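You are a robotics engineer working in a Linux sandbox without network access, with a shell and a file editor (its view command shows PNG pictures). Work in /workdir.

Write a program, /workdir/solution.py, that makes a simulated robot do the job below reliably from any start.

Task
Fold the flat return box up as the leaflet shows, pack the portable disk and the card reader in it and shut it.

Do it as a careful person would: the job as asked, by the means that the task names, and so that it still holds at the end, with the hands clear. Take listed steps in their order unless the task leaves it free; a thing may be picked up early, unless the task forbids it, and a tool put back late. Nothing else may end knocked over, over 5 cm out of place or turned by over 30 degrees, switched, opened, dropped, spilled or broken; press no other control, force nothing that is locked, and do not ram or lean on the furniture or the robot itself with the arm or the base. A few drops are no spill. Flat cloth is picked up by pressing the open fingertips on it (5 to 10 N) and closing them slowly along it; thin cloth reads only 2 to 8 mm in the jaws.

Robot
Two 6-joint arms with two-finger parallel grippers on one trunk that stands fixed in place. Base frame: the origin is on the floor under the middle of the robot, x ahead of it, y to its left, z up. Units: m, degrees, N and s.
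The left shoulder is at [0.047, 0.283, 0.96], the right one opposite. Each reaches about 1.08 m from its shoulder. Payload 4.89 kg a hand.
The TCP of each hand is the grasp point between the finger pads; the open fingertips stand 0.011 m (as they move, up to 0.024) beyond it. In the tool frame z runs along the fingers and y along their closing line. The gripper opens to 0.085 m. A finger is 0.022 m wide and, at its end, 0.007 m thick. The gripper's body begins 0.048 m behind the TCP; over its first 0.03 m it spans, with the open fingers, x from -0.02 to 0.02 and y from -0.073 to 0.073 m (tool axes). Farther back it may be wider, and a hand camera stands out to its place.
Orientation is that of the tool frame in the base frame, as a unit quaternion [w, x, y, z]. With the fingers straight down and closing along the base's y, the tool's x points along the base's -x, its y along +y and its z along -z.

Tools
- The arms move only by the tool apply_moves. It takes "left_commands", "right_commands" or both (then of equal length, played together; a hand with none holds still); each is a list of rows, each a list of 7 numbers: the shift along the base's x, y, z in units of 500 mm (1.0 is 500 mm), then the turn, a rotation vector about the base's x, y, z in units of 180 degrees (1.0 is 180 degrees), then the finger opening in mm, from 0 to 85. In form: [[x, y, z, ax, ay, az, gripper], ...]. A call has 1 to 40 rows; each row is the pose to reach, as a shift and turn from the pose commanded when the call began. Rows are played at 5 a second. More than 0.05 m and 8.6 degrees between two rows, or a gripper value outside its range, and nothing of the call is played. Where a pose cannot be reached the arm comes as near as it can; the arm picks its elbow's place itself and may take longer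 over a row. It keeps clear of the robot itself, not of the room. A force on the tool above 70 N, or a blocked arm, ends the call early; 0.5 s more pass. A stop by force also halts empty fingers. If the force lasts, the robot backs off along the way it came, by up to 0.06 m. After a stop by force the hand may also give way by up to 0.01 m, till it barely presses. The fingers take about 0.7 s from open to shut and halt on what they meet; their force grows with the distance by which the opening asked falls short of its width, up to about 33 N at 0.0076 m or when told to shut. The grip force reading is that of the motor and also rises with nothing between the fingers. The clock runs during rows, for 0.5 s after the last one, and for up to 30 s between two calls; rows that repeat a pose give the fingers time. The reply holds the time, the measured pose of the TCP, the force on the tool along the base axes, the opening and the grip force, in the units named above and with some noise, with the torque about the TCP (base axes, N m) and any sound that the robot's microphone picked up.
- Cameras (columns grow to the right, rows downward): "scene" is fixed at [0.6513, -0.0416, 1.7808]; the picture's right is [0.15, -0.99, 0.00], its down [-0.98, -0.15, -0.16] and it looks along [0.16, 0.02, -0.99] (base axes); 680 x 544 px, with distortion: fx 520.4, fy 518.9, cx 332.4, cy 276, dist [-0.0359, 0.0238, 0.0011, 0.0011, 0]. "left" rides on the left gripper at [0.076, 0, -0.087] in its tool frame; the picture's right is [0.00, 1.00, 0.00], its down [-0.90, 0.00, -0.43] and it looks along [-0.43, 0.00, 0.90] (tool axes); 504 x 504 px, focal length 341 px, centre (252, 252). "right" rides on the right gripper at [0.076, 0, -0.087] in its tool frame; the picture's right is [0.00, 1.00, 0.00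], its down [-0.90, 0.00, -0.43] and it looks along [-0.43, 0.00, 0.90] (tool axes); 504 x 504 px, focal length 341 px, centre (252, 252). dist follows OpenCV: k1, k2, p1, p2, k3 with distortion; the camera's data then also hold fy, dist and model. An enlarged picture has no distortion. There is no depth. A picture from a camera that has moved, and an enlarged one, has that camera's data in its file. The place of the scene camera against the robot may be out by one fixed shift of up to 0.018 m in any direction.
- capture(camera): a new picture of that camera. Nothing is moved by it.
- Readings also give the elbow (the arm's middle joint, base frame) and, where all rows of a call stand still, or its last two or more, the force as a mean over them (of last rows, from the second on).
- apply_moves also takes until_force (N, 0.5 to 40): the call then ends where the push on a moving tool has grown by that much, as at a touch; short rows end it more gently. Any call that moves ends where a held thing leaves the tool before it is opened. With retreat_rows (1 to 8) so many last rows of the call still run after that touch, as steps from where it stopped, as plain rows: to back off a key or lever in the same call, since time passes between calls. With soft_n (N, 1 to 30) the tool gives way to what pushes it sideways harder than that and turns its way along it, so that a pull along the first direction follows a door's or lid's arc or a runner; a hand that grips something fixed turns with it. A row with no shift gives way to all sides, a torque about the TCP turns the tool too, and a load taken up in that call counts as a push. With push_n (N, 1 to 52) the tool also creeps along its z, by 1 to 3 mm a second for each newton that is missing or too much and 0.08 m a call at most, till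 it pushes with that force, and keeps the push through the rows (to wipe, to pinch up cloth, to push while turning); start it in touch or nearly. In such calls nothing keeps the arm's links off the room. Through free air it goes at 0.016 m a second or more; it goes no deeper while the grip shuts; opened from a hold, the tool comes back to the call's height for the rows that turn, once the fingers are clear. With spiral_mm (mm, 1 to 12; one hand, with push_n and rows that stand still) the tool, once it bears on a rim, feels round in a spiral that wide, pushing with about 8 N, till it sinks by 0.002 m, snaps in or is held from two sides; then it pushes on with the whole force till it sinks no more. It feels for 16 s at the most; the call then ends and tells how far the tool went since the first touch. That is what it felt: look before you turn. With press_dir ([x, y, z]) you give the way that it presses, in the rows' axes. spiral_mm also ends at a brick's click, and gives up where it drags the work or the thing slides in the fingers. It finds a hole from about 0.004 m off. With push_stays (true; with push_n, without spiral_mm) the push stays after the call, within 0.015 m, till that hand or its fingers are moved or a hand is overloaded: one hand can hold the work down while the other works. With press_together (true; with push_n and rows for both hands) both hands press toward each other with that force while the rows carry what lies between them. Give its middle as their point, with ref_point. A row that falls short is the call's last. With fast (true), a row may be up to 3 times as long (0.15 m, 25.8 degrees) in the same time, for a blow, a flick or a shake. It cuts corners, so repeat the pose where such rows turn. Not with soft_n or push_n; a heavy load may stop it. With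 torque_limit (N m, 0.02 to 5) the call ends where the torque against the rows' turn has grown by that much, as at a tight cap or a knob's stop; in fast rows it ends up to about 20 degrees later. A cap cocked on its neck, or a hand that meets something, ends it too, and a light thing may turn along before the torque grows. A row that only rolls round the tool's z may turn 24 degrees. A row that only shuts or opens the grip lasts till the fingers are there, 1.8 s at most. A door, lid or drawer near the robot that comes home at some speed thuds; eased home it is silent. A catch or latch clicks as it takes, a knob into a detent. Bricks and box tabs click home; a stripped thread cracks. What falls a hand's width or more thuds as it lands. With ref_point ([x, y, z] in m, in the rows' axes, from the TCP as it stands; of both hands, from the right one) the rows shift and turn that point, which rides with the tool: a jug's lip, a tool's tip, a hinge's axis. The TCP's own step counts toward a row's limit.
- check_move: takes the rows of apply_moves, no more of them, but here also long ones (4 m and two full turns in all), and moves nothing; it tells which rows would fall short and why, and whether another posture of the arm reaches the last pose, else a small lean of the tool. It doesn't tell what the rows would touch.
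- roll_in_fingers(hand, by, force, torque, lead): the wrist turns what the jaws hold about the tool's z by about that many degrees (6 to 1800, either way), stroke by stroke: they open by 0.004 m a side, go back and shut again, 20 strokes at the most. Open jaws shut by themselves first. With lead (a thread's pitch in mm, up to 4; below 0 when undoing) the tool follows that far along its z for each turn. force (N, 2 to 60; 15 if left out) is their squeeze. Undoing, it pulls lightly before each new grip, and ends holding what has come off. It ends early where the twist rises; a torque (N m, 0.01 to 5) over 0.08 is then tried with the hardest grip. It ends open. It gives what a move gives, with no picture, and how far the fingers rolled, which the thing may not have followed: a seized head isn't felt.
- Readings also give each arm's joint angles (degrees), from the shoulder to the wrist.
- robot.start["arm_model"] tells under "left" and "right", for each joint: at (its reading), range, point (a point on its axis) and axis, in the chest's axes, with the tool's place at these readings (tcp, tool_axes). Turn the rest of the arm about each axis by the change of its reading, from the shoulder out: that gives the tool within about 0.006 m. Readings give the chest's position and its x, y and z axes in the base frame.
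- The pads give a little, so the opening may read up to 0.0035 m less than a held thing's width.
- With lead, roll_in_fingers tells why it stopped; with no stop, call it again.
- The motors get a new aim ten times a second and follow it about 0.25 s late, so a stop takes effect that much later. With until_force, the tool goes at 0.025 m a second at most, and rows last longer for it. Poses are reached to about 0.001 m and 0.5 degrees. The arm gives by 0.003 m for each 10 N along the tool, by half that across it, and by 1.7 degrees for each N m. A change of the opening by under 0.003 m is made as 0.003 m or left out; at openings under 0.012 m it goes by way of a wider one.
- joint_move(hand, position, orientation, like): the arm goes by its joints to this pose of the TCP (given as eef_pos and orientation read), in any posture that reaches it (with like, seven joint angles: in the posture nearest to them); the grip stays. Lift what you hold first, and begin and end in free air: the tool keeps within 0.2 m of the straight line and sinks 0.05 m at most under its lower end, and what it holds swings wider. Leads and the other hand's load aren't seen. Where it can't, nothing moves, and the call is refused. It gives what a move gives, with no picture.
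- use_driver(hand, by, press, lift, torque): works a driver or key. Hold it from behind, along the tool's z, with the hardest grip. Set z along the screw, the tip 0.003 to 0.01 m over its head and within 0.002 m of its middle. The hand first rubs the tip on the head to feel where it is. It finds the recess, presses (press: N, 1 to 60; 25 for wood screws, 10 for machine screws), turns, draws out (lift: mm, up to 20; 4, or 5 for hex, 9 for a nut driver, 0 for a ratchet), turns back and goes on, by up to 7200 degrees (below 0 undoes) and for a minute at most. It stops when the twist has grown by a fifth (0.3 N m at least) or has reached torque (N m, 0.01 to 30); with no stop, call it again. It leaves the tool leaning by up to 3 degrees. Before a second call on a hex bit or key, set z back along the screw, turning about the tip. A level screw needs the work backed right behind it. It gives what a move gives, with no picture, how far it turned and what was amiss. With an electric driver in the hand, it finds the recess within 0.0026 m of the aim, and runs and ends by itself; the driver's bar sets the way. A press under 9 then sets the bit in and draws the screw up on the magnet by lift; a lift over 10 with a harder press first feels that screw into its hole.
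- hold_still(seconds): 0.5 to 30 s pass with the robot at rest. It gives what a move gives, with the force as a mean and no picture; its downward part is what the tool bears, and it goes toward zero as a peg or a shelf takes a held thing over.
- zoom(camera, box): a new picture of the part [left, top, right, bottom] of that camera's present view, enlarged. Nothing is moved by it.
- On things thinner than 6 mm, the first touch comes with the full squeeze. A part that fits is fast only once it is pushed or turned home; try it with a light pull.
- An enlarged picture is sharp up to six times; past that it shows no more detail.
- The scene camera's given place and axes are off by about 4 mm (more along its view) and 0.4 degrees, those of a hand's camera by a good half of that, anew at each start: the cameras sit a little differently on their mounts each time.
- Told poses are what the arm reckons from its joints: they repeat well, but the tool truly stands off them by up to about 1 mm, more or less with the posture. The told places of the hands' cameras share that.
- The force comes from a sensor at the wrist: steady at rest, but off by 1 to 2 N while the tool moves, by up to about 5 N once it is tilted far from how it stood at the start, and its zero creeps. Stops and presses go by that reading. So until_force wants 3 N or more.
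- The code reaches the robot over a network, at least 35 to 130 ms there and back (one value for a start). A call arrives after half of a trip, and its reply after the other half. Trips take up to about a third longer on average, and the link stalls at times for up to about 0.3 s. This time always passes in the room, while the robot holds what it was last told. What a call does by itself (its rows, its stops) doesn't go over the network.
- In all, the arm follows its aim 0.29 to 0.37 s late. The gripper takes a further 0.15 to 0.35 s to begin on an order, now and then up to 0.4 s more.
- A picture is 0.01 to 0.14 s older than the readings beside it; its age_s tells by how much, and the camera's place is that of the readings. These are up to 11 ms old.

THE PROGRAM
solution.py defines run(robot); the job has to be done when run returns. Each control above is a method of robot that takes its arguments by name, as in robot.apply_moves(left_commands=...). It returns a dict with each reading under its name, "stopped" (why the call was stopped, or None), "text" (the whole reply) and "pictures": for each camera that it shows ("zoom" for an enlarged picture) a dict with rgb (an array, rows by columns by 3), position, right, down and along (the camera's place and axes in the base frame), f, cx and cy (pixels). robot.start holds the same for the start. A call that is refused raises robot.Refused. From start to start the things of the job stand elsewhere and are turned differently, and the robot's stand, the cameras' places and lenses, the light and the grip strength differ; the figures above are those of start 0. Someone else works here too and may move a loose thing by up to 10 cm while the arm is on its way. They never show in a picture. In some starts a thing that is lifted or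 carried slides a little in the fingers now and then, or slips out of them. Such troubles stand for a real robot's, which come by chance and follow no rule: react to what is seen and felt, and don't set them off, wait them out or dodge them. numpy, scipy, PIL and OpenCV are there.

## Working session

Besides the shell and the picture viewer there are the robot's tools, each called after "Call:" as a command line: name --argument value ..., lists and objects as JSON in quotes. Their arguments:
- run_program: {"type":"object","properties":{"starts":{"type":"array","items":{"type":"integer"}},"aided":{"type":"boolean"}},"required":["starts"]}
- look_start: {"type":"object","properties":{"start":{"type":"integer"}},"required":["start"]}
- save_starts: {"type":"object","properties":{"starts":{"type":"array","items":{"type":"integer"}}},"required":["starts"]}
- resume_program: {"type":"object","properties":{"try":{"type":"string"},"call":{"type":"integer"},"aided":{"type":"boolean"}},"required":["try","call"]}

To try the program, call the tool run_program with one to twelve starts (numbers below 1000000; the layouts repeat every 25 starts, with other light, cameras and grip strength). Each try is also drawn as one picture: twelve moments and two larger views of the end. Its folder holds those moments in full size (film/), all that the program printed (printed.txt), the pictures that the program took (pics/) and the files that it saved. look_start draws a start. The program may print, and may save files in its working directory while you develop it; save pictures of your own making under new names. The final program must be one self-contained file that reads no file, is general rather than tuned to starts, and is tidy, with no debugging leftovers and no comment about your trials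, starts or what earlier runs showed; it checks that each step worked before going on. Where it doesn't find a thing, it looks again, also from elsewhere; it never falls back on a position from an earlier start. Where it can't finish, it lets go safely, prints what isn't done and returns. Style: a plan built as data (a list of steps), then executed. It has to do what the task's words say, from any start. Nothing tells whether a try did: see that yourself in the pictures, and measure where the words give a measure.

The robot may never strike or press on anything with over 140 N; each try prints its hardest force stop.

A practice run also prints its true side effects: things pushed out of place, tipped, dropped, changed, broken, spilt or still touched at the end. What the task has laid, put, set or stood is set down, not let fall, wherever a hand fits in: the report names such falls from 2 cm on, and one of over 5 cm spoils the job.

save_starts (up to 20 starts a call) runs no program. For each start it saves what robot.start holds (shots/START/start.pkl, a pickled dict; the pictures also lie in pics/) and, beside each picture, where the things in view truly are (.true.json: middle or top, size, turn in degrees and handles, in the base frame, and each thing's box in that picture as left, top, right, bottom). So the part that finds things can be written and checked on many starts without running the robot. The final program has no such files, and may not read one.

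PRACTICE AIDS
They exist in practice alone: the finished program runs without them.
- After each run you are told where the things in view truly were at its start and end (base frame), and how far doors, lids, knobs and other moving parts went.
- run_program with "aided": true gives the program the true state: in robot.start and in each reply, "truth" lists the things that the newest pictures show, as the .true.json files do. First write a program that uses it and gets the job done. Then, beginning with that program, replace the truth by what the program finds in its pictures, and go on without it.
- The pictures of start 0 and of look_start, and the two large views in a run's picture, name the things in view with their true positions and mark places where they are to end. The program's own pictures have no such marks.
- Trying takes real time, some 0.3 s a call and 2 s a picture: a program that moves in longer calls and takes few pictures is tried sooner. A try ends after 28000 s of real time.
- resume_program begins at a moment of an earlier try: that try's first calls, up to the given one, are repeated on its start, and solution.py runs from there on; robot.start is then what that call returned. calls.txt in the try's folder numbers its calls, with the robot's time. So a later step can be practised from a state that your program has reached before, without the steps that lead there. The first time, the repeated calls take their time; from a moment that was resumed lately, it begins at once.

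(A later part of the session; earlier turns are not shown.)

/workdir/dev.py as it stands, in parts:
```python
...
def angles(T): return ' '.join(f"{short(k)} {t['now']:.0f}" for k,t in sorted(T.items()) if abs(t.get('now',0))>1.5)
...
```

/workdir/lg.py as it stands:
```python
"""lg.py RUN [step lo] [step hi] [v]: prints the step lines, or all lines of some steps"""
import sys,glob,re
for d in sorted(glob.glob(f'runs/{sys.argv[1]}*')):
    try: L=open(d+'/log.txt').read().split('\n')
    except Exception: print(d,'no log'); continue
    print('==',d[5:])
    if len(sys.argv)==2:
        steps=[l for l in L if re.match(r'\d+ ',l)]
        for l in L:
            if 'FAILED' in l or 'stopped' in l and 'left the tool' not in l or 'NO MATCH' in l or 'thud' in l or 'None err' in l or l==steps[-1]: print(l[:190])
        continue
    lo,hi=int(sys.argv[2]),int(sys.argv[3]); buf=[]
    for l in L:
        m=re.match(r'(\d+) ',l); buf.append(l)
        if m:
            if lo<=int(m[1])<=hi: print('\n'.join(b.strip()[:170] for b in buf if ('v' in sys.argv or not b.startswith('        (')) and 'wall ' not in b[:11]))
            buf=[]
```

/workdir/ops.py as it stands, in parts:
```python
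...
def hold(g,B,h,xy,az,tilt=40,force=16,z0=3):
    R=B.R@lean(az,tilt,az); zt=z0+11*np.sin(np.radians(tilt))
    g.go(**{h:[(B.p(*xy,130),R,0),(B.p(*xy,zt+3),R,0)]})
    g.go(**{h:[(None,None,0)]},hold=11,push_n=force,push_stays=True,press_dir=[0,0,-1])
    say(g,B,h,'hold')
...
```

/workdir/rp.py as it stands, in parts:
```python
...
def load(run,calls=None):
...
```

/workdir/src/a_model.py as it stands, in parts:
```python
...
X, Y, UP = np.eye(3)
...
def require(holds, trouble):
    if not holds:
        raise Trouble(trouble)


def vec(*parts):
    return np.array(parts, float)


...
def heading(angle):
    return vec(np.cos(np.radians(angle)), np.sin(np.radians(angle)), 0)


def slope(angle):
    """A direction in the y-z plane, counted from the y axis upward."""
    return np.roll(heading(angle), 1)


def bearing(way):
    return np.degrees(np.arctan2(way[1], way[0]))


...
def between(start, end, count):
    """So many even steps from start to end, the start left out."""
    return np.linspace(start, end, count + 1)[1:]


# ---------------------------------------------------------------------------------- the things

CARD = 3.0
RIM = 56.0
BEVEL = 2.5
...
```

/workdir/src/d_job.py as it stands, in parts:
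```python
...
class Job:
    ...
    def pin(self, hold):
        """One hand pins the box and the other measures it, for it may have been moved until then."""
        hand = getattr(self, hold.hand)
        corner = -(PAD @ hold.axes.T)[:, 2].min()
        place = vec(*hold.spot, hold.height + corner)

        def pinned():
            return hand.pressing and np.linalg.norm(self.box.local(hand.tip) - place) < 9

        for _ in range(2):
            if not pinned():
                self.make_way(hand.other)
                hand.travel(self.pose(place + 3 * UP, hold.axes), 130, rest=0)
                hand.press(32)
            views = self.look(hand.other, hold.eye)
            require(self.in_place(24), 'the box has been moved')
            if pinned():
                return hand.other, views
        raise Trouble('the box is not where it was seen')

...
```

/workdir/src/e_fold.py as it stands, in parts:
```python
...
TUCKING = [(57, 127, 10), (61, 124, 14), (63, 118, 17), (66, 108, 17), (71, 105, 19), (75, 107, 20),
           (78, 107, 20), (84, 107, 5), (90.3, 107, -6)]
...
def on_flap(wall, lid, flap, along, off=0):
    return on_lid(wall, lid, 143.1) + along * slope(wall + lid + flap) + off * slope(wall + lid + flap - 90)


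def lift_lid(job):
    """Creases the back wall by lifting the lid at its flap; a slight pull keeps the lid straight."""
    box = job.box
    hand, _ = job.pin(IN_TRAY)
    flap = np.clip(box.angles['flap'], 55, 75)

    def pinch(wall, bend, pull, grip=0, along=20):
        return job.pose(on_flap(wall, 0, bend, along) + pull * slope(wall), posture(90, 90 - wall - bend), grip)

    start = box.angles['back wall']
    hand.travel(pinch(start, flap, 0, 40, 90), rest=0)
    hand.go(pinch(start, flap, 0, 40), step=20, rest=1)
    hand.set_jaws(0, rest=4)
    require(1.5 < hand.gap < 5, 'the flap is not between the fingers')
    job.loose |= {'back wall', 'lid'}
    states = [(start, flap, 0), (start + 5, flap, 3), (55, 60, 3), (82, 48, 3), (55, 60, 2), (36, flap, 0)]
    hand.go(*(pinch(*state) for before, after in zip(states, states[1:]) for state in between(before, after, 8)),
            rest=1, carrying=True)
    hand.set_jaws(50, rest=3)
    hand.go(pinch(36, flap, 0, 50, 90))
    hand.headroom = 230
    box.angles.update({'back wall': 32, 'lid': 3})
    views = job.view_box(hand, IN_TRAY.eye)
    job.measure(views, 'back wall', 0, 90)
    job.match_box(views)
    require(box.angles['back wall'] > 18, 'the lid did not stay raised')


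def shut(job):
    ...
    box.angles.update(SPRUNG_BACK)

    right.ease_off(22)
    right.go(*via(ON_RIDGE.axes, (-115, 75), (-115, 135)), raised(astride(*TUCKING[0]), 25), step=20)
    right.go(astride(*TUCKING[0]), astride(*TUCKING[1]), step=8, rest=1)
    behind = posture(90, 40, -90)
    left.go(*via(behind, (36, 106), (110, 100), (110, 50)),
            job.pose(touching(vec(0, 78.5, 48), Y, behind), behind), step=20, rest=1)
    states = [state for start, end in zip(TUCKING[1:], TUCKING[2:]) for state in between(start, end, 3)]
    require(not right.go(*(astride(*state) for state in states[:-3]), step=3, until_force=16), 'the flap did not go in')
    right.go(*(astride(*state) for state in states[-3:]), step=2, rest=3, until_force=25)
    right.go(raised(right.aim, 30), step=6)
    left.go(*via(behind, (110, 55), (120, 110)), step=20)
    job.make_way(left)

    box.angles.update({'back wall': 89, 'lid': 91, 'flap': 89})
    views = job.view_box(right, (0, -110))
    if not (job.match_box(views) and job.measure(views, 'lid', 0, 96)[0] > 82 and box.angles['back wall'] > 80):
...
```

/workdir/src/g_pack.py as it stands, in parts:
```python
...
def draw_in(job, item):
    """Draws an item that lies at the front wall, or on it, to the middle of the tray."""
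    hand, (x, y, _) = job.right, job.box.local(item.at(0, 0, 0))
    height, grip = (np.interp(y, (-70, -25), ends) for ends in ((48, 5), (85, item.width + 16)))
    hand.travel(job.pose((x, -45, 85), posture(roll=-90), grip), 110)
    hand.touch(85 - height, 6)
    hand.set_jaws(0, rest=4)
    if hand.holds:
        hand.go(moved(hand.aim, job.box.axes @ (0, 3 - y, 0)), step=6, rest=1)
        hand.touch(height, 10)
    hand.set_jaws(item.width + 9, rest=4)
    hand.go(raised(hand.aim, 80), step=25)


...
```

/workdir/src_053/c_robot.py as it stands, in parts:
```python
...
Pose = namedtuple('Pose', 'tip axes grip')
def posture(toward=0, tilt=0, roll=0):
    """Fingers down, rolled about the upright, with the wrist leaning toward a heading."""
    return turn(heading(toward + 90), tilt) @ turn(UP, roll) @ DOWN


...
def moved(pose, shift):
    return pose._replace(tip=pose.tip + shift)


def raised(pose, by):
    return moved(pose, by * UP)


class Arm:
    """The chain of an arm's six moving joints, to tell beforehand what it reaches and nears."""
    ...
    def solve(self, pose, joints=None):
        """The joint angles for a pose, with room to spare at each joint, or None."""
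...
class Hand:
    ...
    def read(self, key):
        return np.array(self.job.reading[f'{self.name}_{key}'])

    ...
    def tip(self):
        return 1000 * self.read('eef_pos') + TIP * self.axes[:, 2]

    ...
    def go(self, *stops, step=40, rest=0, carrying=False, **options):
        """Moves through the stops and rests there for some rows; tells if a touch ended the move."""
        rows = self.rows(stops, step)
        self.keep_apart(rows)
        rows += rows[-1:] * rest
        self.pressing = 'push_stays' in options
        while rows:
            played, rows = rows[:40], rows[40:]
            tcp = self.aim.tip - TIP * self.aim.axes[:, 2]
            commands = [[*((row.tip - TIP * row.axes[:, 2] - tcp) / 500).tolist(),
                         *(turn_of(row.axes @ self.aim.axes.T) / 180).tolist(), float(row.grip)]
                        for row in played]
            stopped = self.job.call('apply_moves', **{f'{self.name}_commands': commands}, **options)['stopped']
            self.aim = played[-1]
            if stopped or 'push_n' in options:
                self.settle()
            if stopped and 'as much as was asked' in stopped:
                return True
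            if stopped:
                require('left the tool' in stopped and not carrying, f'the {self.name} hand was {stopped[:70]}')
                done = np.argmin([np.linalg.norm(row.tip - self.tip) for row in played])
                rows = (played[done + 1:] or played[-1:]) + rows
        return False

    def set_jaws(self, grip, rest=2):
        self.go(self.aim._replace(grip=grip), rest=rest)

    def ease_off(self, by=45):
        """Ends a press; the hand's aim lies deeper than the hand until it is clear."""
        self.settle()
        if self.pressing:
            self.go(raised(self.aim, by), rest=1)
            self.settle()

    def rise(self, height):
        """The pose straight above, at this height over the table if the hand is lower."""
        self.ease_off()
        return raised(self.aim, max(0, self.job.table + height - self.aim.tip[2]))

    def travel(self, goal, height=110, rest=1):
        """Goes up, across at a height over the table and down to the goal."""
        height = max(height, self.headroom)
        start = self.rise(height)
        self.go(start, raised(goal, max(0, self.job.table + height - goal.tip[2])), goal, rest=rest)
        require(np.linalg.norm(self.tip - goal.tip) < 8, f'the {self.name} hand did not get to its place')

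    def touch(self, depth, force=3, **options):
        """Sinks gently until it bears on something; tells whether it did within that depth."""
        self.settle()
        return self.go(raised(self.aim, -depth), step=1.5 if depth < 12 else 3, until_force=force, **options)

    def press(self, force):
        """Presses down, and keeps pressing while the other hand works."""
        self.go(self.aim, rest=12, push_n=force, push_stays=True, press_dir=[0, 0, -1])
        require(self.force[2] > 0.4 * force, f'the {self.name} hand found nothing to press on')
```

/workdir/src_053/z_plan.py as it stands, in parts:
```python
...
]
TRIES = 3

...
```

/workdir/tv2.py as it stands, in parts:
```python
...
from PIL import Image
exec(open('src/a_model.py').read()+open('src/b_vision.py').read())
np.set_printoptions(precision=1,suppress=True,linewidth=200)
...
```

```bash
cd /workdir && sed -n 252,266p runs/056_start50*/calls.txt | cut -c1-400; python3 lg.py 056_start30 15 15 v | tail -22; cat dry.py | head -80
```

```text
252 624.7 s apply_moves
253 629.1 s apply_moves
254 631.5 s apply_moves
255 634.5 s apply_moves
256 636.0 s apply_moves
257 638.2 s apply_moves
258 639.5 s apply_moves
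259 640.5 s apply_moves
260 642.7 s apply_moves
261 643.8 s apply_moves
262 645.6 s apply_moves
263 646.7 s apply_moves
(228) set_jaws r [ 22.6 -69.2 113.1] F [-1.   0.2  0. ] gap 0.0
15 pack the portable disk FAILED [228] Trouble('the portable disk slipped out') line [1434, 1377, 22]
(229) travel l [-177.4  377.1  230.8] F [-0.1  1.1 -0.8] gap 0.0
(230) travel r [-180.  -383.3  229.9] F [0.1 1.  0.2] gap 0.0
(231) travel l [ -0.3  60.  230.1] F [-0.4  0.  -0.4] gap 0.0
[232] match l bw 25 f 62 lw 87 lid 1 rw 88 [739.  124.    0.3] err [-1.2 -0.6 -0.2] | bw 26 fw 90 iw 92 lbe 88 llw 87 ls 90 lf 65 rbe 88 rlw 88 rs 89 wt 87
(233) travel l [-57.1 300.6 230.1] F [ 0.   0.8 -0.1] gap 0.0
(234) travel r [ -17.  -303.5  150.3] F [-1.3 -0.3 -0. ] gap 0.0
[235] seen portable disk None err
(236) travel r [-181.4 -383.5  229.6] F [-0.4  0.1  0.2] gap 0.0
(237) travel l [-177.5  376.7  229.6] F [-0.3  0.  -0.5] gap 0.0
(239) travel r [  -6.  -133.1  150.6] F [-1.7 -0.3  0.4] gap 0.0
[240] seen portable disk [774.  52.  85.] err [14. -1. -5.] in box [ 34.6 -72.2   0. ]
(241) travel r [ 34.8 -45.3  84.9] F [-0.1 -0.2  0.9] gap 85.3
(242) touch r [ 34.9 -45.5  48.1] F [-1.   0.1  0.7] gap 85.3
(243) set_jaws r [ 34.5 -45.2  48.1] F [-1.1  0.3  1.4] gap 53.2
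(244) draw_in r [34.6 30.6 47.2] F [-0.5  0.5  0.3] gap 52.4
(245) touch r [35.7 30.7  4.1] F [-0.7 -1.2  7.8] gap 51.9
(246) set_jaws r [35.8 30.9  4. ] F [-0.2 -0.1  1.5] gap 61.6
(247) draw_in r [34.7 29.9 79.9] F [-0.3 -0.2  0.4] gap 61.2
(248) travel r [ 33.5  29.1 103.9] F [ 0.3 -0.3  0.2] gap 61.6
15 pack the portable disk FAILED [248] Trouble('the right hand did not get to its place') line [1440, 1392, 682]
"""kinematic dry run: dry.py starts..."""
import pickle,json,types,sys,glob,time
exec(''.join(open(f).read() for f in sorted(glob.glob('src/*.py'))))
np.set_printoptions(precision=0,suppress=True,linewidth=200)
V='v' in sys.argv; _tc=table_corner
class Fake:
    Refused=type('Refused',(Exception,),{})
    def __init__(s,d):
        s.start=d; s.r={k:v for k,v in d.items() if k!='pictures'}; s.t=0; s.pics=0; s.bad=[]; s.elbow=99
        s.arm={n:Arm(d['arm_model'][n],np.array(d['chest position'])) for n in('left','right')}
    def apply_moves(s,**k):
        n='left' if 'left_commands' in k else 'right'; rows=k[n+'_commands']; r=s.r=dict(s.r)
        p0=1000*np.array(r[n+'_eef_pos']); R0=Rotation.from_quat(np.roll(r[n+'_orientation'],-1)).as_matrix()
        q=np.array(r[n+'_joint angles'],float); last=(p0,R0); assert len(rows)<=40
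        for row in rows:
            p=p0+500*np.array(row[:3]); R=turn(180*np.array(row[3:6]),1)@R0
            assert np.linalg.norm(p-last[0])<50 and np.linalg.norm(turn_of(R@last[1].T))<8.6,(np.linalg.norm(p-last[0]),np.linalg.norm(turn_of(R@last[1].T))); last=p,R
            assert 0<=row[6]<=85
            j=s.arm[n].solve(Pose(p+24*R[:,2],R,0),q[Arm.JOINTS])
            if j is None: s.bad.append((n,(p+24*R[:,2]).round()))
            else: q[Arm.JOINTS]=j; s.elbow=min(s.elbow,j[2])
        s.t+=len(rows)*.2+.7
        r[n+'_eef_pos']=p/1000; r[n+'_orientation']=np.roll(Rotation.from_matrix(R).as_quat(),1); r[n+'_joint angles']=q; r[n+'_finger_gap']=rows[-1][6]/1000
        r['stopped']=None; r[n+'_contact_force']=[0,0,30*('push_n' in k)]; return r
def require(h,t):
    if not h and any(w in t for w in('meet','reach','stands')): print('      !!',t,sys._getframe(1).f_code.co_name,[(sys._getframe(i).f_code.co_name,sys._getframe(i).f_lineno) for i in(4,5)],round(ROOM[0]),*WHERE())
def WHERE():
    f=sys._getframe(2).f_locals
    if 'others' not in f: return ()
    a=f['self'].arm.balls(f['joints']); b=f['others']; D=np.linalg.norm(a[0][:,None]-b[0],axis=2)-a[1][:,None]-b[1]; i,j=np.unravel_index(D.argmin(),D.shape)
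    return f['self'].name,job.box.local(f['row'].tip),job.box.local(f['self'].other.tip),divmod(int(i),8),divmod(int(j),8)
def view(job,c): job.robot.pics+=1; return c
Job.view=view; Job.match_box=lambda *a,**k:True; Job.measure=lambda *a,**k:(90,90)
fit=lambda *a,**k:Fit(1,0); table_corner=lambda *a:EDGE
search=lambda v,t,y:(1,TRUE[t.name].copy())
ROOM=[1e3]; _rb=room_between; _ap=Hand.keep_apart
def ap(h,rows):
    global room_between
    def rb(a,b): r=_rb(a,b); ROOM[0]=min(ROOM[0],r); return r
    room_between=rb; _ap(h,rows); room_between=_rb
Hand.keep_apart=ap
_sj=Hand.set_jaws
def sj(h,g,rest=2):
    _sj(h,g,rest)
    if g==0: h.job.reading[h.name+'_finger_gap']=0.003
Hand.set_jaws=sj
_sl=slide
def slide(job,item,good):
    b=item.pose; _sl(job,item,good); TRUE[item.name]=item.pose; print('      slide',item.name,b,'->',item.pose)
_sd=set_down
def set_down(job,item,g,x):
    if V: print('      grasp',g.tilt,g.flip)
    _sd(job,item,g,x); TRUE[item.name]=vec(*job.box.at(47 if x>0 else x,3,0)[:2],90)
for s in [int(a) for a in sys.argv[1:] if a.isdigit()]:
    d=pickle.load(open(f'shots/{s}/start.pkl','rb')); T={}
    for f in glob.glob(f'shots/{s}/pics/*.true.json'): T.update({t['name']:t for t in json.load(open(f))['things']})
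    TRUE={k.replace('flat return ',''):vec(t['centre'][0]*1000,t['centre'][1]*1000,t['yaw']) for k,t in T.items() if k in('flat return box','portable disk','card reader')}
    TRUE.setdefault('card reader',vec(1010,-120,-66))
    EDGE=_tc([View('scene',d['pictures']['scene'],{'scene':np.zeros(6)})],740)
    r=Fake(d); job=Job(r); print('start',s)
    only=[int(a[1:]) for a in sys.argv if a[0]=='@']
    for i,st in enumerate(PLAN):
        ROOM[0]=1e3; r.bad=[]; r.elbow=99
        if only and i not in only: continue
        try: st.action(job,*st.arguments)
        except Trouble as e: print('      TROUBLE',e)
        if i==0: job.box.floor=740; [setattr(it,'floor',740) for it in job.items.values()]
        if V or r.bad or ROOM[0]<(8 if i not in (9,17) else -3): print(f'  {i} {st.name}: t {r.t:.0f} pics {r.pics} room {ROOM[0]:.0f} elbow {r.elbow:.0f}',len(r.bad),r.bad[:1],r.bad[-1:])
```

```bash
cd /workdir && python3 lg.py 056_start31 10 14 v | cut -c1-200 | head -120
```

```text
== 056_start31
(139) travel r [ -69.2 -298.1  189.2] F [ 0.3  0.3 -0.2] gap 0.0
(140) travel l [ -0.4  60.9 190.3] F [ 0.2 -0.2 -0.4] gap 0.0
[141] match l  [748.6 224.4  -0.1] err [ 0.9 -1.4 -0.3] | fw 90 iw 91 lbe 88 lfe 90 ls 89 rbe 88 rfe 90 rs 89 wt 88
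(142) travel l [-91.7   0.2  22.5] F [ 0.  -0.3 -0.3] gap 43.9
(143) set_jaws l [-91.5   0.1  22.7] F [-0.2 -0.1 -0.1] gap 3.1
(144) bring l [ -99.5 -102.    22.6] F [-0.4  0.4 -0.1] gap 2.9
(145) set_jaws l [-91.1   0.6  22.6] F [-0.3  0.3 -0.2] gap 35.9
(146) travel r [ -61.  -300.1  190. ] F [ 0.  -0.4  0.5] gap 0.0
(147) travel l [ -0.1  60.6 189.9] F [-0.5 -0.2 -0.3] gap 0.0
[148] match l  [741.3 122.   -0.1] err [ 1.4 -1.5 -0.1] | fw 90 iw 92 lbe 88 lfe 90 ls 90 rbe 88 rfe 90 rs 89 wt 88
10 lid within reach [148] 371s room 74 err [ 1.4 -1.5 -0.1] | fw 90 iw 92 lbe 88 lfe 90 ls 90 rbe 88 rfe 90 rs 89 wt 88
JUMP
(149) travel l [-91.3 299.3 190.5] F [-0.1 -0.7 -0.5] gap 0.0
(150) travel r [  0.1 160.2  12.9] F [-0.7 -0.1 -0.6] gap 0.0
(151) press r [  0.2 160.1   8.9] F [-7.  -3.5 26.1] gap 0.0
(152) travel l [  0.7 261.1 189.6] F [-0.2 -0.2 -0.2] gap 0.0
[153] NO MATCH l  [771.3  42.   -0.1] err [ 31.  -81.6  -0.2] | fw 90 iw 92 lbe 88 lfe 90 ls 90 rbe 74 rfe 90 rs 91 wt 88
[154] NO MATCH l  [771.3  42.   -0.1] err [ 31.  -81.6  -0.2] | fw 90 iw 92 lbe 88 lfe 90 ls 90 rbe 74 rfe 90 rs 91 wt 88
[154] NO MATCH l  [771.3  42.   -0.1] err [ 31.  -81.6  -0.2] | fw 90 iw 92 lbe 88 lfe 90 ls 90 rbe 74 rfe 90 rs 91 wt 88
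[154] match l  [740.7 122.2  -0.1] err [ 0.5 -1.4 -0.2] | fw 90 iw 92 lbe 88 lfe 90 ls 90 rbe 74 rfe 90 rs 91 wt 88
(155) travel l [ -0.3 181.7 189.7] F [-0.7 -0.3 -0.5] gap 0.0
[156] match l  [741.1 122.3  -0. ] err [ 0.5 -1.4 -0.2] | fw 90 iw 92 lbe 88 lfe 90 ls 90 rbe 74 rfe 90 rs 91 wt 88
(157) travel l [-61.2 299.8 190.1] F [-0.2 -0.7 -0.3] gap 0.0
(158) ease_off r [30.2 79.7 33.7] F [-0.9 -0.  -1.2] gap 0.0
(159) travel r [ -0.2 160.1  13.3] F [-1.1  0.3 -0.4] gap 0.0
(160) press r [ -0.5 160.1   8.9] F [-7.5 -3.6 25.5] gap 0.0
(161) travel l [ -0.2 259.8 189.9] F [-0.5 -0.6 -0.4] gap 0.0
[162] match l  [740.7 122.2  -0.2] err [ 0.  -1.5 -0.3] | fw 90 iw 92 lbe 88 ls 90 rbe 74 rs 91 wt 88
(163) travel l [ -0.2 334.    4. ] F [-0.6 -0.1 -0.3] gap 0.0
(164) touch l [  0.6 333.9  -0.3] F [-0.8  0.3  0.4] gap 0.0 touch
(165) pry l [ -0.6 334.6  -0.1] F [-0.5 -0.4  0.4] gap 0.0
(166) pry l [ -0.6 330.   -0.1] F [-0.4  4.3 -0.3] gap 0.0
(167) pry l [ -0.7 329.9   0. ] F [-2.  13.4 -0.5] gap 0.0
(168) pry l [ -0.6 329.9   0.1] F [-2.5 15.7 -0.5] gap 0.0
(169) pry l [ -0.4 320.8  27.7] F [-2.8 14.1  5.4] gap 0.0
(170) pry l [ -0.8 334.1   2.1] F [-0.4 -0.1  0. ] gap 0.0
(171) sweep l [ -0.4 262.4  30.3] F [-1.4  2.6  1. ] gap 0.0
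(172) sweep l [ -0.9 298.2  66.8] F [-0.3 -0.4 -0.8] gap 0.0
(173) travel l [  0.4 259.6 189.9] F [-0.4 -0.2 -0.6] gap 0.0
flap 66..68
[174] match l f 68 [741.3 123.4  -0.1] err [ 0.1 -0.3 -0.2] | fw 90 iw 92 lbe 88 ls 90 lf 67 rbe 74 rs 91 wt 88
11 crease the flap [174] 430s room 33 err [ 0.1 -0.3 -0.2] | fw 90 iw 92 lbe 88 ls 90 lf 67 rbe 74 rs 91 wt 88
(175) travel l [ -0.3 260.4 189.7] F [-0.5 -0.3 -0.7] gap 0.0
[176] match l f 69 [741.4 123.2  -0.1] err [ 0.3 -0.5 -0.2] | fw 90 iw 92 lbe 88 ls 90 lf 67 rbe 74 rs 91 wt 88
(177) travel l [-147.2  221.7    3.9] F [-0.6 -0.2 -0.5] gap 0.0
(178) touch l [-146.8  221.4   -0.1] F [-0.7 -0.1  0.9] gap 0.0 touch
(179) pry l [-147.6  222.5    0.4] F [-0.3 -0.1 -0.5] gap 0.0
(180) pry l [-143.6  223.    -0.3] F [-3.5 -0.8  0.1] gap 0.0
(181) pry l [-143.4  223.1   -0.1] F [-17.1   0.6   3.6] gap 0.0
(182) pry l [-134.5  223.4   25.6] F [-17.5   2.2   5.5] gap 0.0
(183) pry l [-148.2  222.4    1.8] F [-0.2 -0.2 -0.1] gap 0.0
(184) sweep l [-63.9 222.7  10.8] F [-0.7 -0.7  2.7] gap 0.0
(185) sweep l [-110.4  222.8   65.6] F [-0.3  0.2 -0.9] gap 0.0
(186) travel l [  0.1 259.8 190. ] F [-0.2 -0.1 -0.4] gap 0.0
left wing 88..92
[187] match l f 65 lw 88 [741.8 120.8  -0.3] err [ 0.  -3.3 -0.2] | fw 90 iw 92 lbe 88 llw 88 ls 90 lf 67 rbe 74 rs 91 wt 87
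12 se the near wing [187] 458s room 30 err [ 0.  -3.3 -0.2] | fw 90 iw 92 lbe 88 llw 88 ls 90 lf 67 rbe 74 rs 91 wt 87
(188) travel l [109.7 259.7 190.2] F [-0.1 -0.  -0.3] gap 0.0
[189] match l f 68 lw 88 [741.9 123.9  -0.3] err [ 0.1 -0.1 -0.3] | fw 90 iw 92 lbe 88 llw 88 ls 90 lf 67 rbe 74 rs 91 wt 87
(190) travel l [148.4 222.3   3.9] F [-0.3 -0.5 -0.4] gap 0.0
(191) touch l [148.4 222.2  -0.2] F [-0.8  0.2  0.5] gap 0.0 touch
(192) pry l [147.4 221.8  -0.1] F [-0.2  0.1  0.2] gap 0.0
(193) pry l [142.2 221.6  -0. ] F [ 2.1  0.2 -0.3] gap 0.0
(194) pry l [142.2 221.8   2.6] F [16.4  0.1 -1. ] gap 0.0
(195) pry l [132.5 221.8  28.6] F [12.  -1.5  3.3] gap 0.0
(196) pry l [147.2 222.2   2.1] F [-0.5  0.3 -0.5] gap 0.0
(197) sweep l [ 63.9 221.5  11. ] F [-0.2 -0.5  2.8] gap 0.0
(198) sweep l [109.2 222.1  65.3] F [-0.7 -0.  -1.2] gap 0.0
(199) travel l [110.  260.  190.8] F [-0.4 -0.2 -0.8] gap 0.0
right wing 88..90
[200] match l f 66 lw 88 rw 88 [741.3 122.8  -0.3] err [-0.9 -1.3 -0.4] | fw 90 iw 92 lbe 88 llw 88 ls 90 lf 67 rbe 74 rlw 87 rs 91 wt 87
13 ase the far wing [200] 485s room 39 err [-0.9 -1.3 -0.4] | fw 90 iw 92 lbe 88 llw 88 ls 90 lf 67 rbe 74 rlw 87 rs 91 wt 87
(201) travel l [-63.1 299.2 189.9] F [-0.2 -0.  -1.3] gap 0.0
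(202) ease_off r [ -1.  158.9  33.5] F [-0.8  0.4 -1. ] gap 0.0
(203) travel r [ 0.1 15.6 11.8] F [-0.7 -0.2 -0.1] gap 0.0
(204) press r [ 0.5 15.5  7.4] F [-8.1 -3.6 26.4] gap 0.0
(205) travel l [  0.5 149.6 190.1] F [-0.3 -0.3 -0.6] gap 0.0
[206] match l f 66 lw 88 rw 88 [743.5 121.7  -0. ] err [ 1.4 -2.5 -0. ] | fw 90 iw 92 lbe 88 lfe 90 ls 90 rbe 74 rfe 90 rlw 87 rs 91 wt 87
(207) travel l [ -0.3 309.9  84.3] F [-0.5 -0.1  0. ] gap 40.0
(208) lift_lid l [ -0.4 280.8  19.6] F [0.1 0.1 0.1] gap 40.0
(209) set_jaws l [ -0.1 282.6  20. ] F [ 0.7  2.5 -0. ] gap 2.9
(211) lift_lid l [ -0.7 229.2 139.9] F [-2.2 -6.3 -6.5] gap 2.9
(212) set_jaws l [ -0.6 229.3 140. ] F [-0.4 -1.  -1.9] gap 49.9
(213) lift_lid l [ -1.1 217.  204.5] F [-0.3  0.1 -1.2] gap 49.7
(214) travel l [  0.1 150.4 230.5] F [-0.3 -0.4 -0.8] gap 0.0
back wall 8..22
[215] match l bw 5 f 58 lw 87 lid 24 rw 87 [744.3 125.1   0.1] err [ 0.9 -1.3 -0.3] | bw 6 fw 90 iw 106 lbe 88 lfe 90 ls 90 lid 24 lf 56 rbe 80 rfe 90 rs 88 wt 73
14 raise the lid FAILED [215] Trouble('the lid did not stay raised') line [1094, 22]
(216) travel l [-182.9  374.5  230.2] F [-0.4 -0.5 -1. ] gap 0.0
(217) ease_off r [-3.1 13.2 34.3] F [-0.3 -0.2 -0.9] gap 0.0
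(218) travel r [-185.5 -384.9  230.2] F [0.1 0.2 0.3] gap 0.0
(219) travel l [ -0.5  60.3 230.5] F [-0.2 -0.2 -0.8] gap 0.0
[220] match l bw 6 f 54 lw 88 lid 24 rw 88 [744.8 124.9   0.1] err [ 1.2 -1.1 -0. ] | bw 6 fw 90 iw 106 lbe 88 llw 87 ls 90 lid 24 lf 56 rbe 80 rlw 87 rs 88 wt 73
(221) travel l [-64.8 300.5 229.7] F [-0.2 -0.3 -0.5] gap 0.0
(222) travel r [ 0.6 14.8 11.6] F [-1.  -0.3 -0.5] gap 0.0
(223) press r [ 0.9 14.5  7.5] F [-7.4 -3.4 26.4] gap 0.0
(224) travel l [  1.3 150.1 229.6] F [-0.4 -0.2 -0.5] gap 0.0
[225] match l bw 5 f 57 lw 88 lid 25 rw 87 [744.9 124.6  -0. ] err [ 0.7 -1.6 -0. ] | bw 6 fw 90 iw 106 lbe 88 lfe 90 ls 90 lid 24 lf 56 rbe 80 rfe 90 rs 88 wt 73
(226) travel l [ -0.1 314.   96.4] F [-0.2 -0.2  0.4] gap 40.0
(227) lift_lid l [ -0.5 280.8  34.1] F [-0.3 -0.   0.4] gap 40.0
(228) set_jaws l [ -0.1 281.3  35. ] F [-0.2 -0.1  0.1] gap 0.0
14 raise the lid FAILED [228] Trouble('the flap is not between the fingers') line [1082, 22]
(229) travel l [-185.7  374.7  229.1] F [ 0.2 -0.4 -0.6] gap 0.0
(230) ease_off r [ 0.6 14.5 34.7] F [-0.5 -0.2 -0.4] gap 0.0
(231) travel r [-184.8 -384.7  229.8] F [ 0.  -0.1  0. ] gap 0.0
(232) travel l [ -1.   59.7 231. ] F [-0.1 -0.2 -0.8] gap 0.0
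[233] match l bw 6 f 53 lw 88 lid 24 rw 88 [745.5 125.   -0.2] err [ 0.7 -1.2 -0.2] | bw 6 fw 90 iw 106 lbe 88 llw 87 ls 90 lid 24 lf 56 rbe 80 rlw 87 rs 88 wt 73
(234) travel l [-67.  299.7 230.5] F [ 0.  -0.7 -0.9] gap 0.0
(235) travel r [-0.1 15.1 11.9] F [-0.8 -0.1 -0.2] gap 0.0
(236) press r [-0.  15.1  7.4] F [-7.5 -2.9 26.5] gap 0.0
(237) travel l [  1.4 150.1 229.2] F [-0.2  0.  -0.8] gap 0.0
[238] match l bw 5 f 57 lw 87 lid 24 rw 87 [745.7 125.1  -0.4] err [ 0.5 -1.5 -0.2] | bw 6 fw 90 iw 106 lbe 88 lfe 90 ls 90 lid 24 lf 56 rbe 80 rfe 90 rs 88 wt 73
(239) travel l [  0.2 313.8  97.3] F [0.1 0.1 0.3] gap 40.0
(240) lift_lid l [  0.  280.9  35.6] F [0.1 0.1 0.1] gap 40.0
(241) set_jaws l [  0.3 281.2  35.5] F [ 0.   0.  -0.1] gap 0.0
14 raise the lid FAILED [241] Trouble('the flap is not between the fingers') line [1082, 22]
```

```bash
cd /workdir && cat > t6.py <<'E'
import pickle,glob
exec(''.join(open(f).read() for f in sorted(glob.glob('src/*.py'))))
np.set_printoptions(precision=0,suppress=True)
d=pickle.load(open('shots/0/start.pkl','rb')); a=Arm(d['arm_model']['right'],np.array(d['chest position']))
for ax,name in ((posture(roll=-90),'upright'),(posture(-90,15,-90),'lean15')):
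  for z in (32,62,84,110,150,230):
    print(name,z,a.solve(Pose(vec(797,134,740+z),ax,0)))
E
python3 t6.py; awk 'length>100' src/*.py | wc -l; cat src/b_vision.py
```

```text
upright 32 None
upright 62 None
upright 84 None
upright 110 None
upright 150 None
upright 230 None
lean15 32 [ 25.  68.  37. 111.  76. 115.]
lean15 62 [ 25.  66.  36. 109.  76. 115.]
lean15 84 [ 25.  65.  35. 106.  76. 115.]
lean15 110 [ 25.  64.  33. 103.  76. 115.]
lean15 150 [ 25.  64.  28.  98.  76. 115.]
lean15 230 [ 25.  67.  10.  83.  76. 115.]
65

# -------------------------------------------------------------------------------------- vision

GRID = 3.0
GRID_X = np.arange(450, 1200, GRID)
GRID_Y = np.arange(-560, 720, GRID)
MOUNT_DOUBT = {'scene': vec(12, 12, 12, 0.4, 0.4, 0.4), 'left': vec(2, 2, 3, 0.3, 0.3, 0.3),
               'right': vec(2, 2, 3, 0.3, 0.3, 0.3)}
Fit = namedtuple('Fit', 'share doubt')


class View:
    """A picture sorted into colours.  `mounts` holds each camera's error: a shift and a turn."""

    def __init__(self, camera, picture, mounts):
        self.camera, self.mounts = camera, mounts
        self.position = 1000 * np.array(picture['position'])
        self.axes = np.column_stack([picture[key] for key in ('right', 'down', 'along')])
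        self.focal = vec(picture['f'], picture.get('fy', picture['f']))
        self.centre = vec(picture['cx'], picture['cy']) - 0.5
        self.dist = picture.get('dist')
        rgb = cv2.GaussianBlur(np.float32(picture['rgb']), (0, 0), 0.7) + 6
        red, green, blue = np.moveaxis(rgb, 2, 0)
        self.shape = green.shape

        # Tints are taken against the table's, which cancels the camera's colour cast.
        warm, navy, usual = np.log(red / blue), np.log(blue / green), (-0.46, 0.17)
        for spread in (0.25, 0.15, 0.1):
            near = (np.hypot(warm - usual[0], 2 * (navy - usual[1])) < spread) & (green > 70)
            if near.mean() > 0.02:
                usual = np.median(warm[near]), np.median(navy[near])
        warm, navy = warm - usual[0], navy - usual[1]
        light = np.median(green[near]) if near.any() else 130
        self.colours = {
            'table': (abs(warm) < 0.22) & (abs(navy) < 0.11) & (green > 0.35 * light),
            'card': (warm > 0.68) & (warm < 1.6) & (green > 0.2 * light),
            'white': (warm > 0.25) & (warm < 0.68) & (green > 0.55 * light),
            'navy': (navy > 0.12) & (warm < 0),
        }
        self.colours['no card'] = self.colours['table'] | ((warm > 1.7) & (red > 0.5 * light))
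        # Each of these passes through zero where a thing of that colour borders on the table.
        self.borders = {'card': warm - 0.42, 'white': warm - 0.25, 'navy': navy - 0.12}

    def eye(self, mount=None):
        mount = self.mounts[self.camera] if mount is None else mount
        return self.position + self.axes @ mount[:3], self.axes @ turn(mount[3:], 1)

    def project(self, points, mount=None):
        position, axes = self.eye(mount)
        rays = (points - position) @ axes
        flat = rays[..., :2] / np.maximum(rays[..., 2:], 5)
        if self.dist is not None:
            k1, k2, p1, p2, k3 = self.dist
            x, y = flat[..., 0], flat[..., 1]
            r = np.minimum(x * x + y * y, 1.5)
            gain = 1 + r * (k1 + r * (k2 + r * k3))
            flat = np.stack([x * gain + 2 * p1 * x * y + p2 * (r + 2 * x * x),
                             y * gain + 2 * p2 * x * y + p1 * (r + 2 * y * y)], -1)
        return flat * self.focal + self.centre

    def cover(self, plates):
        """The pixels that these plates hide."""
        mask = np.zeros(self.shape, np.uint8)
        for corners in plates.values():
            fill_hull(mask, self.project(corners))
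        return mask

    def from_above(self, image, height):
        """An image of this view as it lies on the grid at a height."""
        grid = np.stack(np.broadcast_arrays(GRID_X[:, None], GRID_Y[None, :], height), -1)
        return sample(image, self.project(grid))


def fill_hull(mask, points):
    hull = cv2.convexHull(np.float32(np.clip(points, -8000, 8000)))
    cv2.fillConvexPoly(mask, np.int32(np.round(hull * 16)), 1, cv2.LINE_8, 4)


def sample(image, pixels):
    return cv2.remap(np.float32(image), np.float32(pixels), None, cv2.INTER_LINEAR)


def search(view, thing, yaws):
    """Looks for a thing's outline all over the table; gives a score of up to 1 and the pose."""
    height = thing.floor + thing.thickness / 2
    colours = view.colours
    own = colours[thing.colour] | colours['white'] if thing.colour == 'navy' else colours[thing.colour]
    ground = colours['table'] | (colours['card'] & (thing.colour != 'card'))
    own, ground, main = (view.from_above(mask, height) for mask in (own, ground, colours[thing.colour]))
    if thing.colour == 'card':
        own -= ground
    eye, along = view.eye()[0], view.axes[:, 2]
    middle = (eye + along * (height - eye[2]) / along[2])[:2]
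    half = int((max(np.abs(flat).max() for flat in thing.flat.values()) * 1.15 + 25) / GRID)
    best = 0.0, None
    for yaw in yaws:
        inside = np.zeros((2 * half + 1,) * 2, np.uint8)
        for corners in thing.plates(vec(*middle, yaw)).values():
            shadow = eye + (corners - eye) * ((eye[2] - height) / (eye[2] - corners[:, 2:]))
            fill_hull(inside, (shadow[:, 1::-1] - middle[::-1]) / GRID + half)
        ring = cv2.dilate(inside, np.ones((9, 9), np.uint8)) - inside

        def mean(image, mask):
            return cv2.filter2D(image, -1, np.float32(mask / mask.sum()), borderType=cv2.BORDER_CONSTANT)

        within, around = mean(own, inside), mean(ground, ring)
        score = 0.6 * within + 0.4 * around if thing.colour == 'card' else within * around
        if thing.colour == 'navy':
            score *= np.minimum(1, mean(main, inside) / 0.2)
        i, j = np.unravel_index(score.argmax(), score.shape)
        if score[i, j] > best[0]:
            best = score[i, j], vec(GRID_X[i], GRID_Y[j], yaw)
    return best


def find_edges(view, thing, plates, parts, reach):
    """Pairs points of the model's outline with the border seen within `reach` mm of each.

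    Gives the points as weights on the plates' corners, the border's pixels and normals, and the
    number of points that are in plain view.
    """
    corners = np.vstack(list(plates.values()))
    weights, first = [], 0
    for part, plate in plates.items():
        if part in parts:
            hull = first + cv2.convexHull(np.float32(view.project(plate)), returnPoints=False)[:, 0]
            for i, j in zip(hull, np.roll(hull, -1)):
                count = int(np.linalg.norm(corners[j] - corners[i]) / 4)
                weights += [(i, j, (k + 0.5) / count) for k in range(1, count - 1)]
        first += len(plate)
    i, j, t = np.transpose(weights)
    blend = np.zeros((len(t), len(corners)))
    blend[np.arange(len(t)), i.astype(int)], blend[np.arange(len(t)), j.astype(int)] = 1 - t, t
    points = blend @ corners
    pixels = view.project(points)
    along = view.project(points + 0.01 * (corners[j.astype(int)] - corners[i.astype(int)])) - pixels
    normals = along[:, ::-1] * (1, -1) / np.maximum(np.linalg.norm(along, axis=1, keepdims=True), 1e-9)
    scale = view.focal[0] / np.linalg.norm(points - view.position, axis=1)

    def profile(image, offsets):
        return sample(image, pixels[:, None] + normals[:, None] * np.asarray(offsets)[..., None])

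    free = ((profile(view.cover(plates), [2, 4, 7]).max(1) < 0.1)
            & (pixels > 4).all(1) & (pixels < np.subtract(view.shape[::-1], 5)).all(1))
    offsets = np.arange(-(int(reach * scale.max()) + 5), int(reach * scale.max()) + 6)
    border, own, table = (profile(image, offsets) for image in (
        view.borders[thing.colour], view.colours[thing.colour], view.colours['table']))
    k = np.arange(4, len(offsets) - 4)
    crossing = ((border[:, k] > 0) & (border[:, k + 1] <= 0)
                & (own[:, k - 1] + own[:, k - 2] + own[:, k - 3] + own[:, k - 4] > 1.5)
                & (table[:, k + 2] + table[:, k + 3] + table[:, k + 4] > 2))
    place = offsets[k] + border[:, k] / np.maximum(border[:, k] - border[:, k + 1], 1e-6)
    place = np.where(crossing, place, 1e4)
    place = place[np.arange(len(place)), np.abs(place).argmin(1)]
    found = free & (np.abs(place) < reach * scale + 1)
    zero = len(offsets) // 2
    plain = found | (free & (table[:, zero - 4] + own[:, zero - 4] > 0.5)
                     & (table[:, zero + 4] + own[:, zero + 4] > 0.5))
    return blend[found], (pixels + normals * place[:, None])[found], normals[found], plain.sum()


def fit(views, thing, parts=None, reach=10, doubt=(20, 20, 8), floor=0, hinges=(), calibrate=False):
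    """Moves the model onto the outline seen in these views.

    The pose is fitted within `doubt`, and if asked also the floor's height, the angles of some
    creases and the cameras' mounts.  Gives the share of the outline that then matches, and the
    doubt that is left in the pose.
    """
    cameras = sorted({view.camera for view in views}) if calibrate else []
    mounts = views[0].mounts
    state = np.concatenate([thing.pose, [thing.floor], [thing.angles[hinge] for hinge in hinges]]
                           + [mounts[camera] for camera in cameras])
    spread = np.concatenate([doubt, [floor + 1e-3], [15.0] * len(hinges)]
                            + [MOUNT_DOUBT[camera] for camera in cameras])
    own = 4 + len(hinges)
    prior = np.concatenate([state[:own], np.zeros(6 * len(cameras))])
    # Misses count in pixels, but from close by in steps of 0.8 mm.
    units = [max(1, 0.8 * view.focal[0] / np.linalg.norm(thing.at(0, 0, 0) - view.position)) for view in views]

    def misses(state):
        plates = thing.plates(state[:3], state[3], zip(hinges, state[4:own]))
        corners = np.vstack(list(plates.values()))
        varied = dict(zip(cameras, state[own:].reshape(-1, 6)))
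        return np.concatenate([
            ((view.project(blend @ corners, varied.get(view.camera)) - pixels) * normals).sum(1) / unit
            for view, unit, (blend, pixels, normals, _) in zip(views, units, edges)])

    for span in (reach, reach, 0.6 * reach, 0.4 * reach, 4, 3, 2.5):
        plates = thing.plates()
        edges = [find_edges(view, thing, plates, parts or plates, max(span, 2.5)) for view in views]
        miss = misses(state)
        if len(miss) < 12:
            return Fit(0.0, np.array(doubt, float))
        slopes = np.column_stack([(misses(state + step) - miss) / 0.05 for step in 0.05 * np.eye(len(state))])
        step = np.zeros(len(state))
        for _ in range(4):
            weight = 0.25 / (1 + ((miss + slopes @ step) / (0.3 * span)) ** 2) ** 2
            stiffness = slopes.T @ (slopes * weight[:, None]) + np.diag(spread ** -2.0)
            step = np.linalg.solve(stiffness, (prior - state) / spread ** 2 - slopes.T @ (weight * miss))
        state = state + step
        thing.pose, thing.floor = state[:3], state[3]
        thing.angles.update(zip(hinges, state[4:own]))
        mounts.update(zip(cameras, state[own:].reshape(-1, 6)))
    return Fit((np.abs(misses(state)) < 2).sum() / sum(edge[3] for edge in edges),
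               np.sqrt(np.diag(np.linalg.inv(stiffness))[:3]))


def fitting_angles(views, thing, hinge, angles):
    """The least and the greatest of these angles of a crease at which the outline is as seen."""
    votes = [view.colours['card'].astype(np.int8) - view.colours['no card'] for view in views]
    scores = np.array([sum(vote[view.cover(thing.plates(angles={hinge: angle})) > 0].sum()
                           for view, vote in zip(views, votes)) for angle in angles])
    good = np.asarray(angles)[scores >= scores.max() - 30 - 0.03 * np.ptp(scores)]
    return good.min(), good.max()


def table_corner(views, height):
    """The x of the table's edge that faces the robot, and the y of its right edge."""
    table = np.max([view.from_above(view.colours['table'], height) for view in views], 0)
    corner = []
    for grid, counts in ((GRID_X, table.sum(1)), (GRID_Y, table.sum(0))):
        rise = [np.min(counts[i:i + 8]) - np.max(counts[i - 8:i]) for i in range(8, len(grid) * 2 // 5)]
        corner.append(grid[8 + int(np.argmax(rise))])
    return np.array(corner)
```

```bash
cd /workdir && cp -r src src_056 && python3 - <<'E'
import re
def sub(f,a,b):
    s=open(f).read(); assert s.count(a)==1,(f,a,s.count(a)); open(f,'w').write(s.replace(a,b))
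sub('src/c_robot.py','''    def rise(self, height):
        """The pose straight above, at this height over the table if the hand is lower."""
        self.ease_off()
        return raised(self.aim, max(0, self.job.table + height - self.aim.tip[2]))

    def travel(self, goal, height=110, rest=1):
        """Goes up, across at a height over the table and down to the goal."""
        height = max(height, self.headroom)
        start = self.rise(height)
        self.go(start, raised(goal, max(0, self.job.table + height - goal.tip[2])), goal, rest=rest)
''','''    def above(self, pose, height):
        """The pose raised to a height over the table, and drawn in if the arm needs that."""
        pose = raised(pose, max(0, self.job.table + height - pose.tip[2]))
        inward = heading(bearing(self.arm.points[0] - pose.tip))
        nearer = (moved(pose, by * inward) for by in range(0, 80, 10))
        return next((each for each in nearer if self.arm.solve(each) is not None), pose)

    def rise(self, height):
        """Ends any press, and gives the pose above the hand at this height."""
        self.ease_off()
        return self.above(self.aim, height)

    def travel(self, goal, height=110, rest=1):
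        """Goes up, across at a height over the table and down to the goal."""
        height = max(height, self.headroom)
        self.go(self.rise(height), self.above(goal, height), goal, rest=rest)
''')
sub('src/c_robot.py',"""f'the {self.name} hand was {stopped[:70]}')""","""f'{self.name} hand {stopped}')""")
sub('src/d_job.py','''                hand.travel(self.pose(place + 3 * UP, hold.axes), 130, rest=0)
                hand.press(32)
''','''                hand.travel(self.pose(place + 63 * UP, hold.axes), 130, rest=0)
                if not hand.touch(60, 10):
                    hand.press(32)
''')
sub('src/e_fold.py','''    flap = np.clip(box.angles['flap'], 55, 75)

    def pinch(wall, bend, pull, grip=0, along=20):
        return job.pose(on_flap(wall, 0, bend, along) + pull * slope(wall), posture(90, 90 - wall - bend), grip)

    start = box.angles['back wall']
    hand.travel(pinch(start, flap, 0, 40, 90), rest=0)
    hand.go(pinch(start, flap, 0, 40), step=20, rest=1)
    hand.set_jaws(0, rest=4)
    require(1.5 < hand.gap < 5, 'the flap is not between the fingers')
    job.loose |= {'back wall', 'lid'}
    states = [(start, flap, 0), (start + 5, flap, 3), (55, 60, 3), (82, 48, 3), (55, 60, 2), (36, flap, 0)]
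    hand.go(*(pinch(*state) for before, after in zip(states, states[1:]) for state in between(before, after, 8)),
            rest=1, carrying=True)
    hand.set_jaws(50, rest=3)
    hand.go(pinch(36, flap, 0, 50, 90))
''','''    wall, lid, flap = box.angles['back wall'], box.angles['lid'], np.clip(box.angles['flap'], 55, 75)

    def pinch(wall, lid, flap, pull, grip=0, along=20):
        return job.pose(on_flap(wall, lid, flap, along) + pull * slope(wall),
                        posture(90, 90 - wall - lid - flap), grip)

    states = [(wall, lid, flap, 0), (wall + lid + 5, 0, flap, 3), (55, 0, 60, 3), (82, 0, 48, 3),
              (55, 0, 60, 2), (36, 0, flap, 0)]
    hand.travel(pinch(*states[0], grip=40, along=90), rest=0)
    hand.go(pinch(*states[0], grip=40), step=20, rest=1)
    hand.set_jaws(0, rest=4)
    require(1.5 < hand.gap < 5, 'the flap is not between the fingers')
    job.loose |= {'back wall', 'lid'}
    hand.go(*(pinch(*state) for state in through(states, 8)), rest=1, carrying=True)
    hand.set_jaws(50, rest=3)
    hand.go(pinch(*states[-1], grip=50, along=90))
''')
sub('src/e_fold.py','''    states = [state for start, end in zip(TUCKING[1:], TUCKING[2:]) for state in between(start, end, 3)]
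''','''    states = through(TUCKING[1:], 3)
''')
sub('src/a_model.py','''    return np.linspace(start, end, count + 1)[1:]
''','''    return np.linspace(start, end, count + 1)[1:]


def through(states, count):
    """So many even steps from each of these states to the next."""
    return np.vstack([between(start, end, count) for start, end in zip(states, states[1:])])
''')
sub('src/g_pack.py',"job.pose((x, -45, 85), posture(roll=-90), grip)","job.pose((x, -42, 85), posture(-90, 15, -90), grip)")
sub('src/z_plan.py',"TRIES = 3","TRIES = 4")
E
grep -h "stopped:" runs/*/log.txt | sed 's/.*stopped: //' | cut -c1-110 | sed 's/[0-9.]\+/N/g' | sort | uniq -c | sort -rn | head; grep -n "rise(" src/*.py; python3 dry.py 0 4 8 9 14 17 2>&1 | tail -30
```

```text
     70 stopped in row N (right hand): the held thing left the tool; the commanded pose is now the measured one
      1 stopped in row N (right hand): the force on the tool passed its limit at N N (the readings are from after the
src/c_robot.py:219:    def rise(self, height):
src/c_robot.py:227:        self.go(self.rise(height), self.above(goal, height), goal, rest=rest)
src/e_fold.py:281:    left.go(left.rise(90), job.pose((45, -20, 90), axes), job.pose((45, -74, 66), axes), rest=1)
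src/e_fold.py:289:    left.go(left.rise(100), job.pose((45, 60, 150), axes))
start 0
start 4
start 8
start 9
      slide card reader [813. -44. -60.] -> [828. -70. -60.]
start 14
start 17
      slide card reader [ 961. -164.   97.] -> [ 931. -168.   97.]
```

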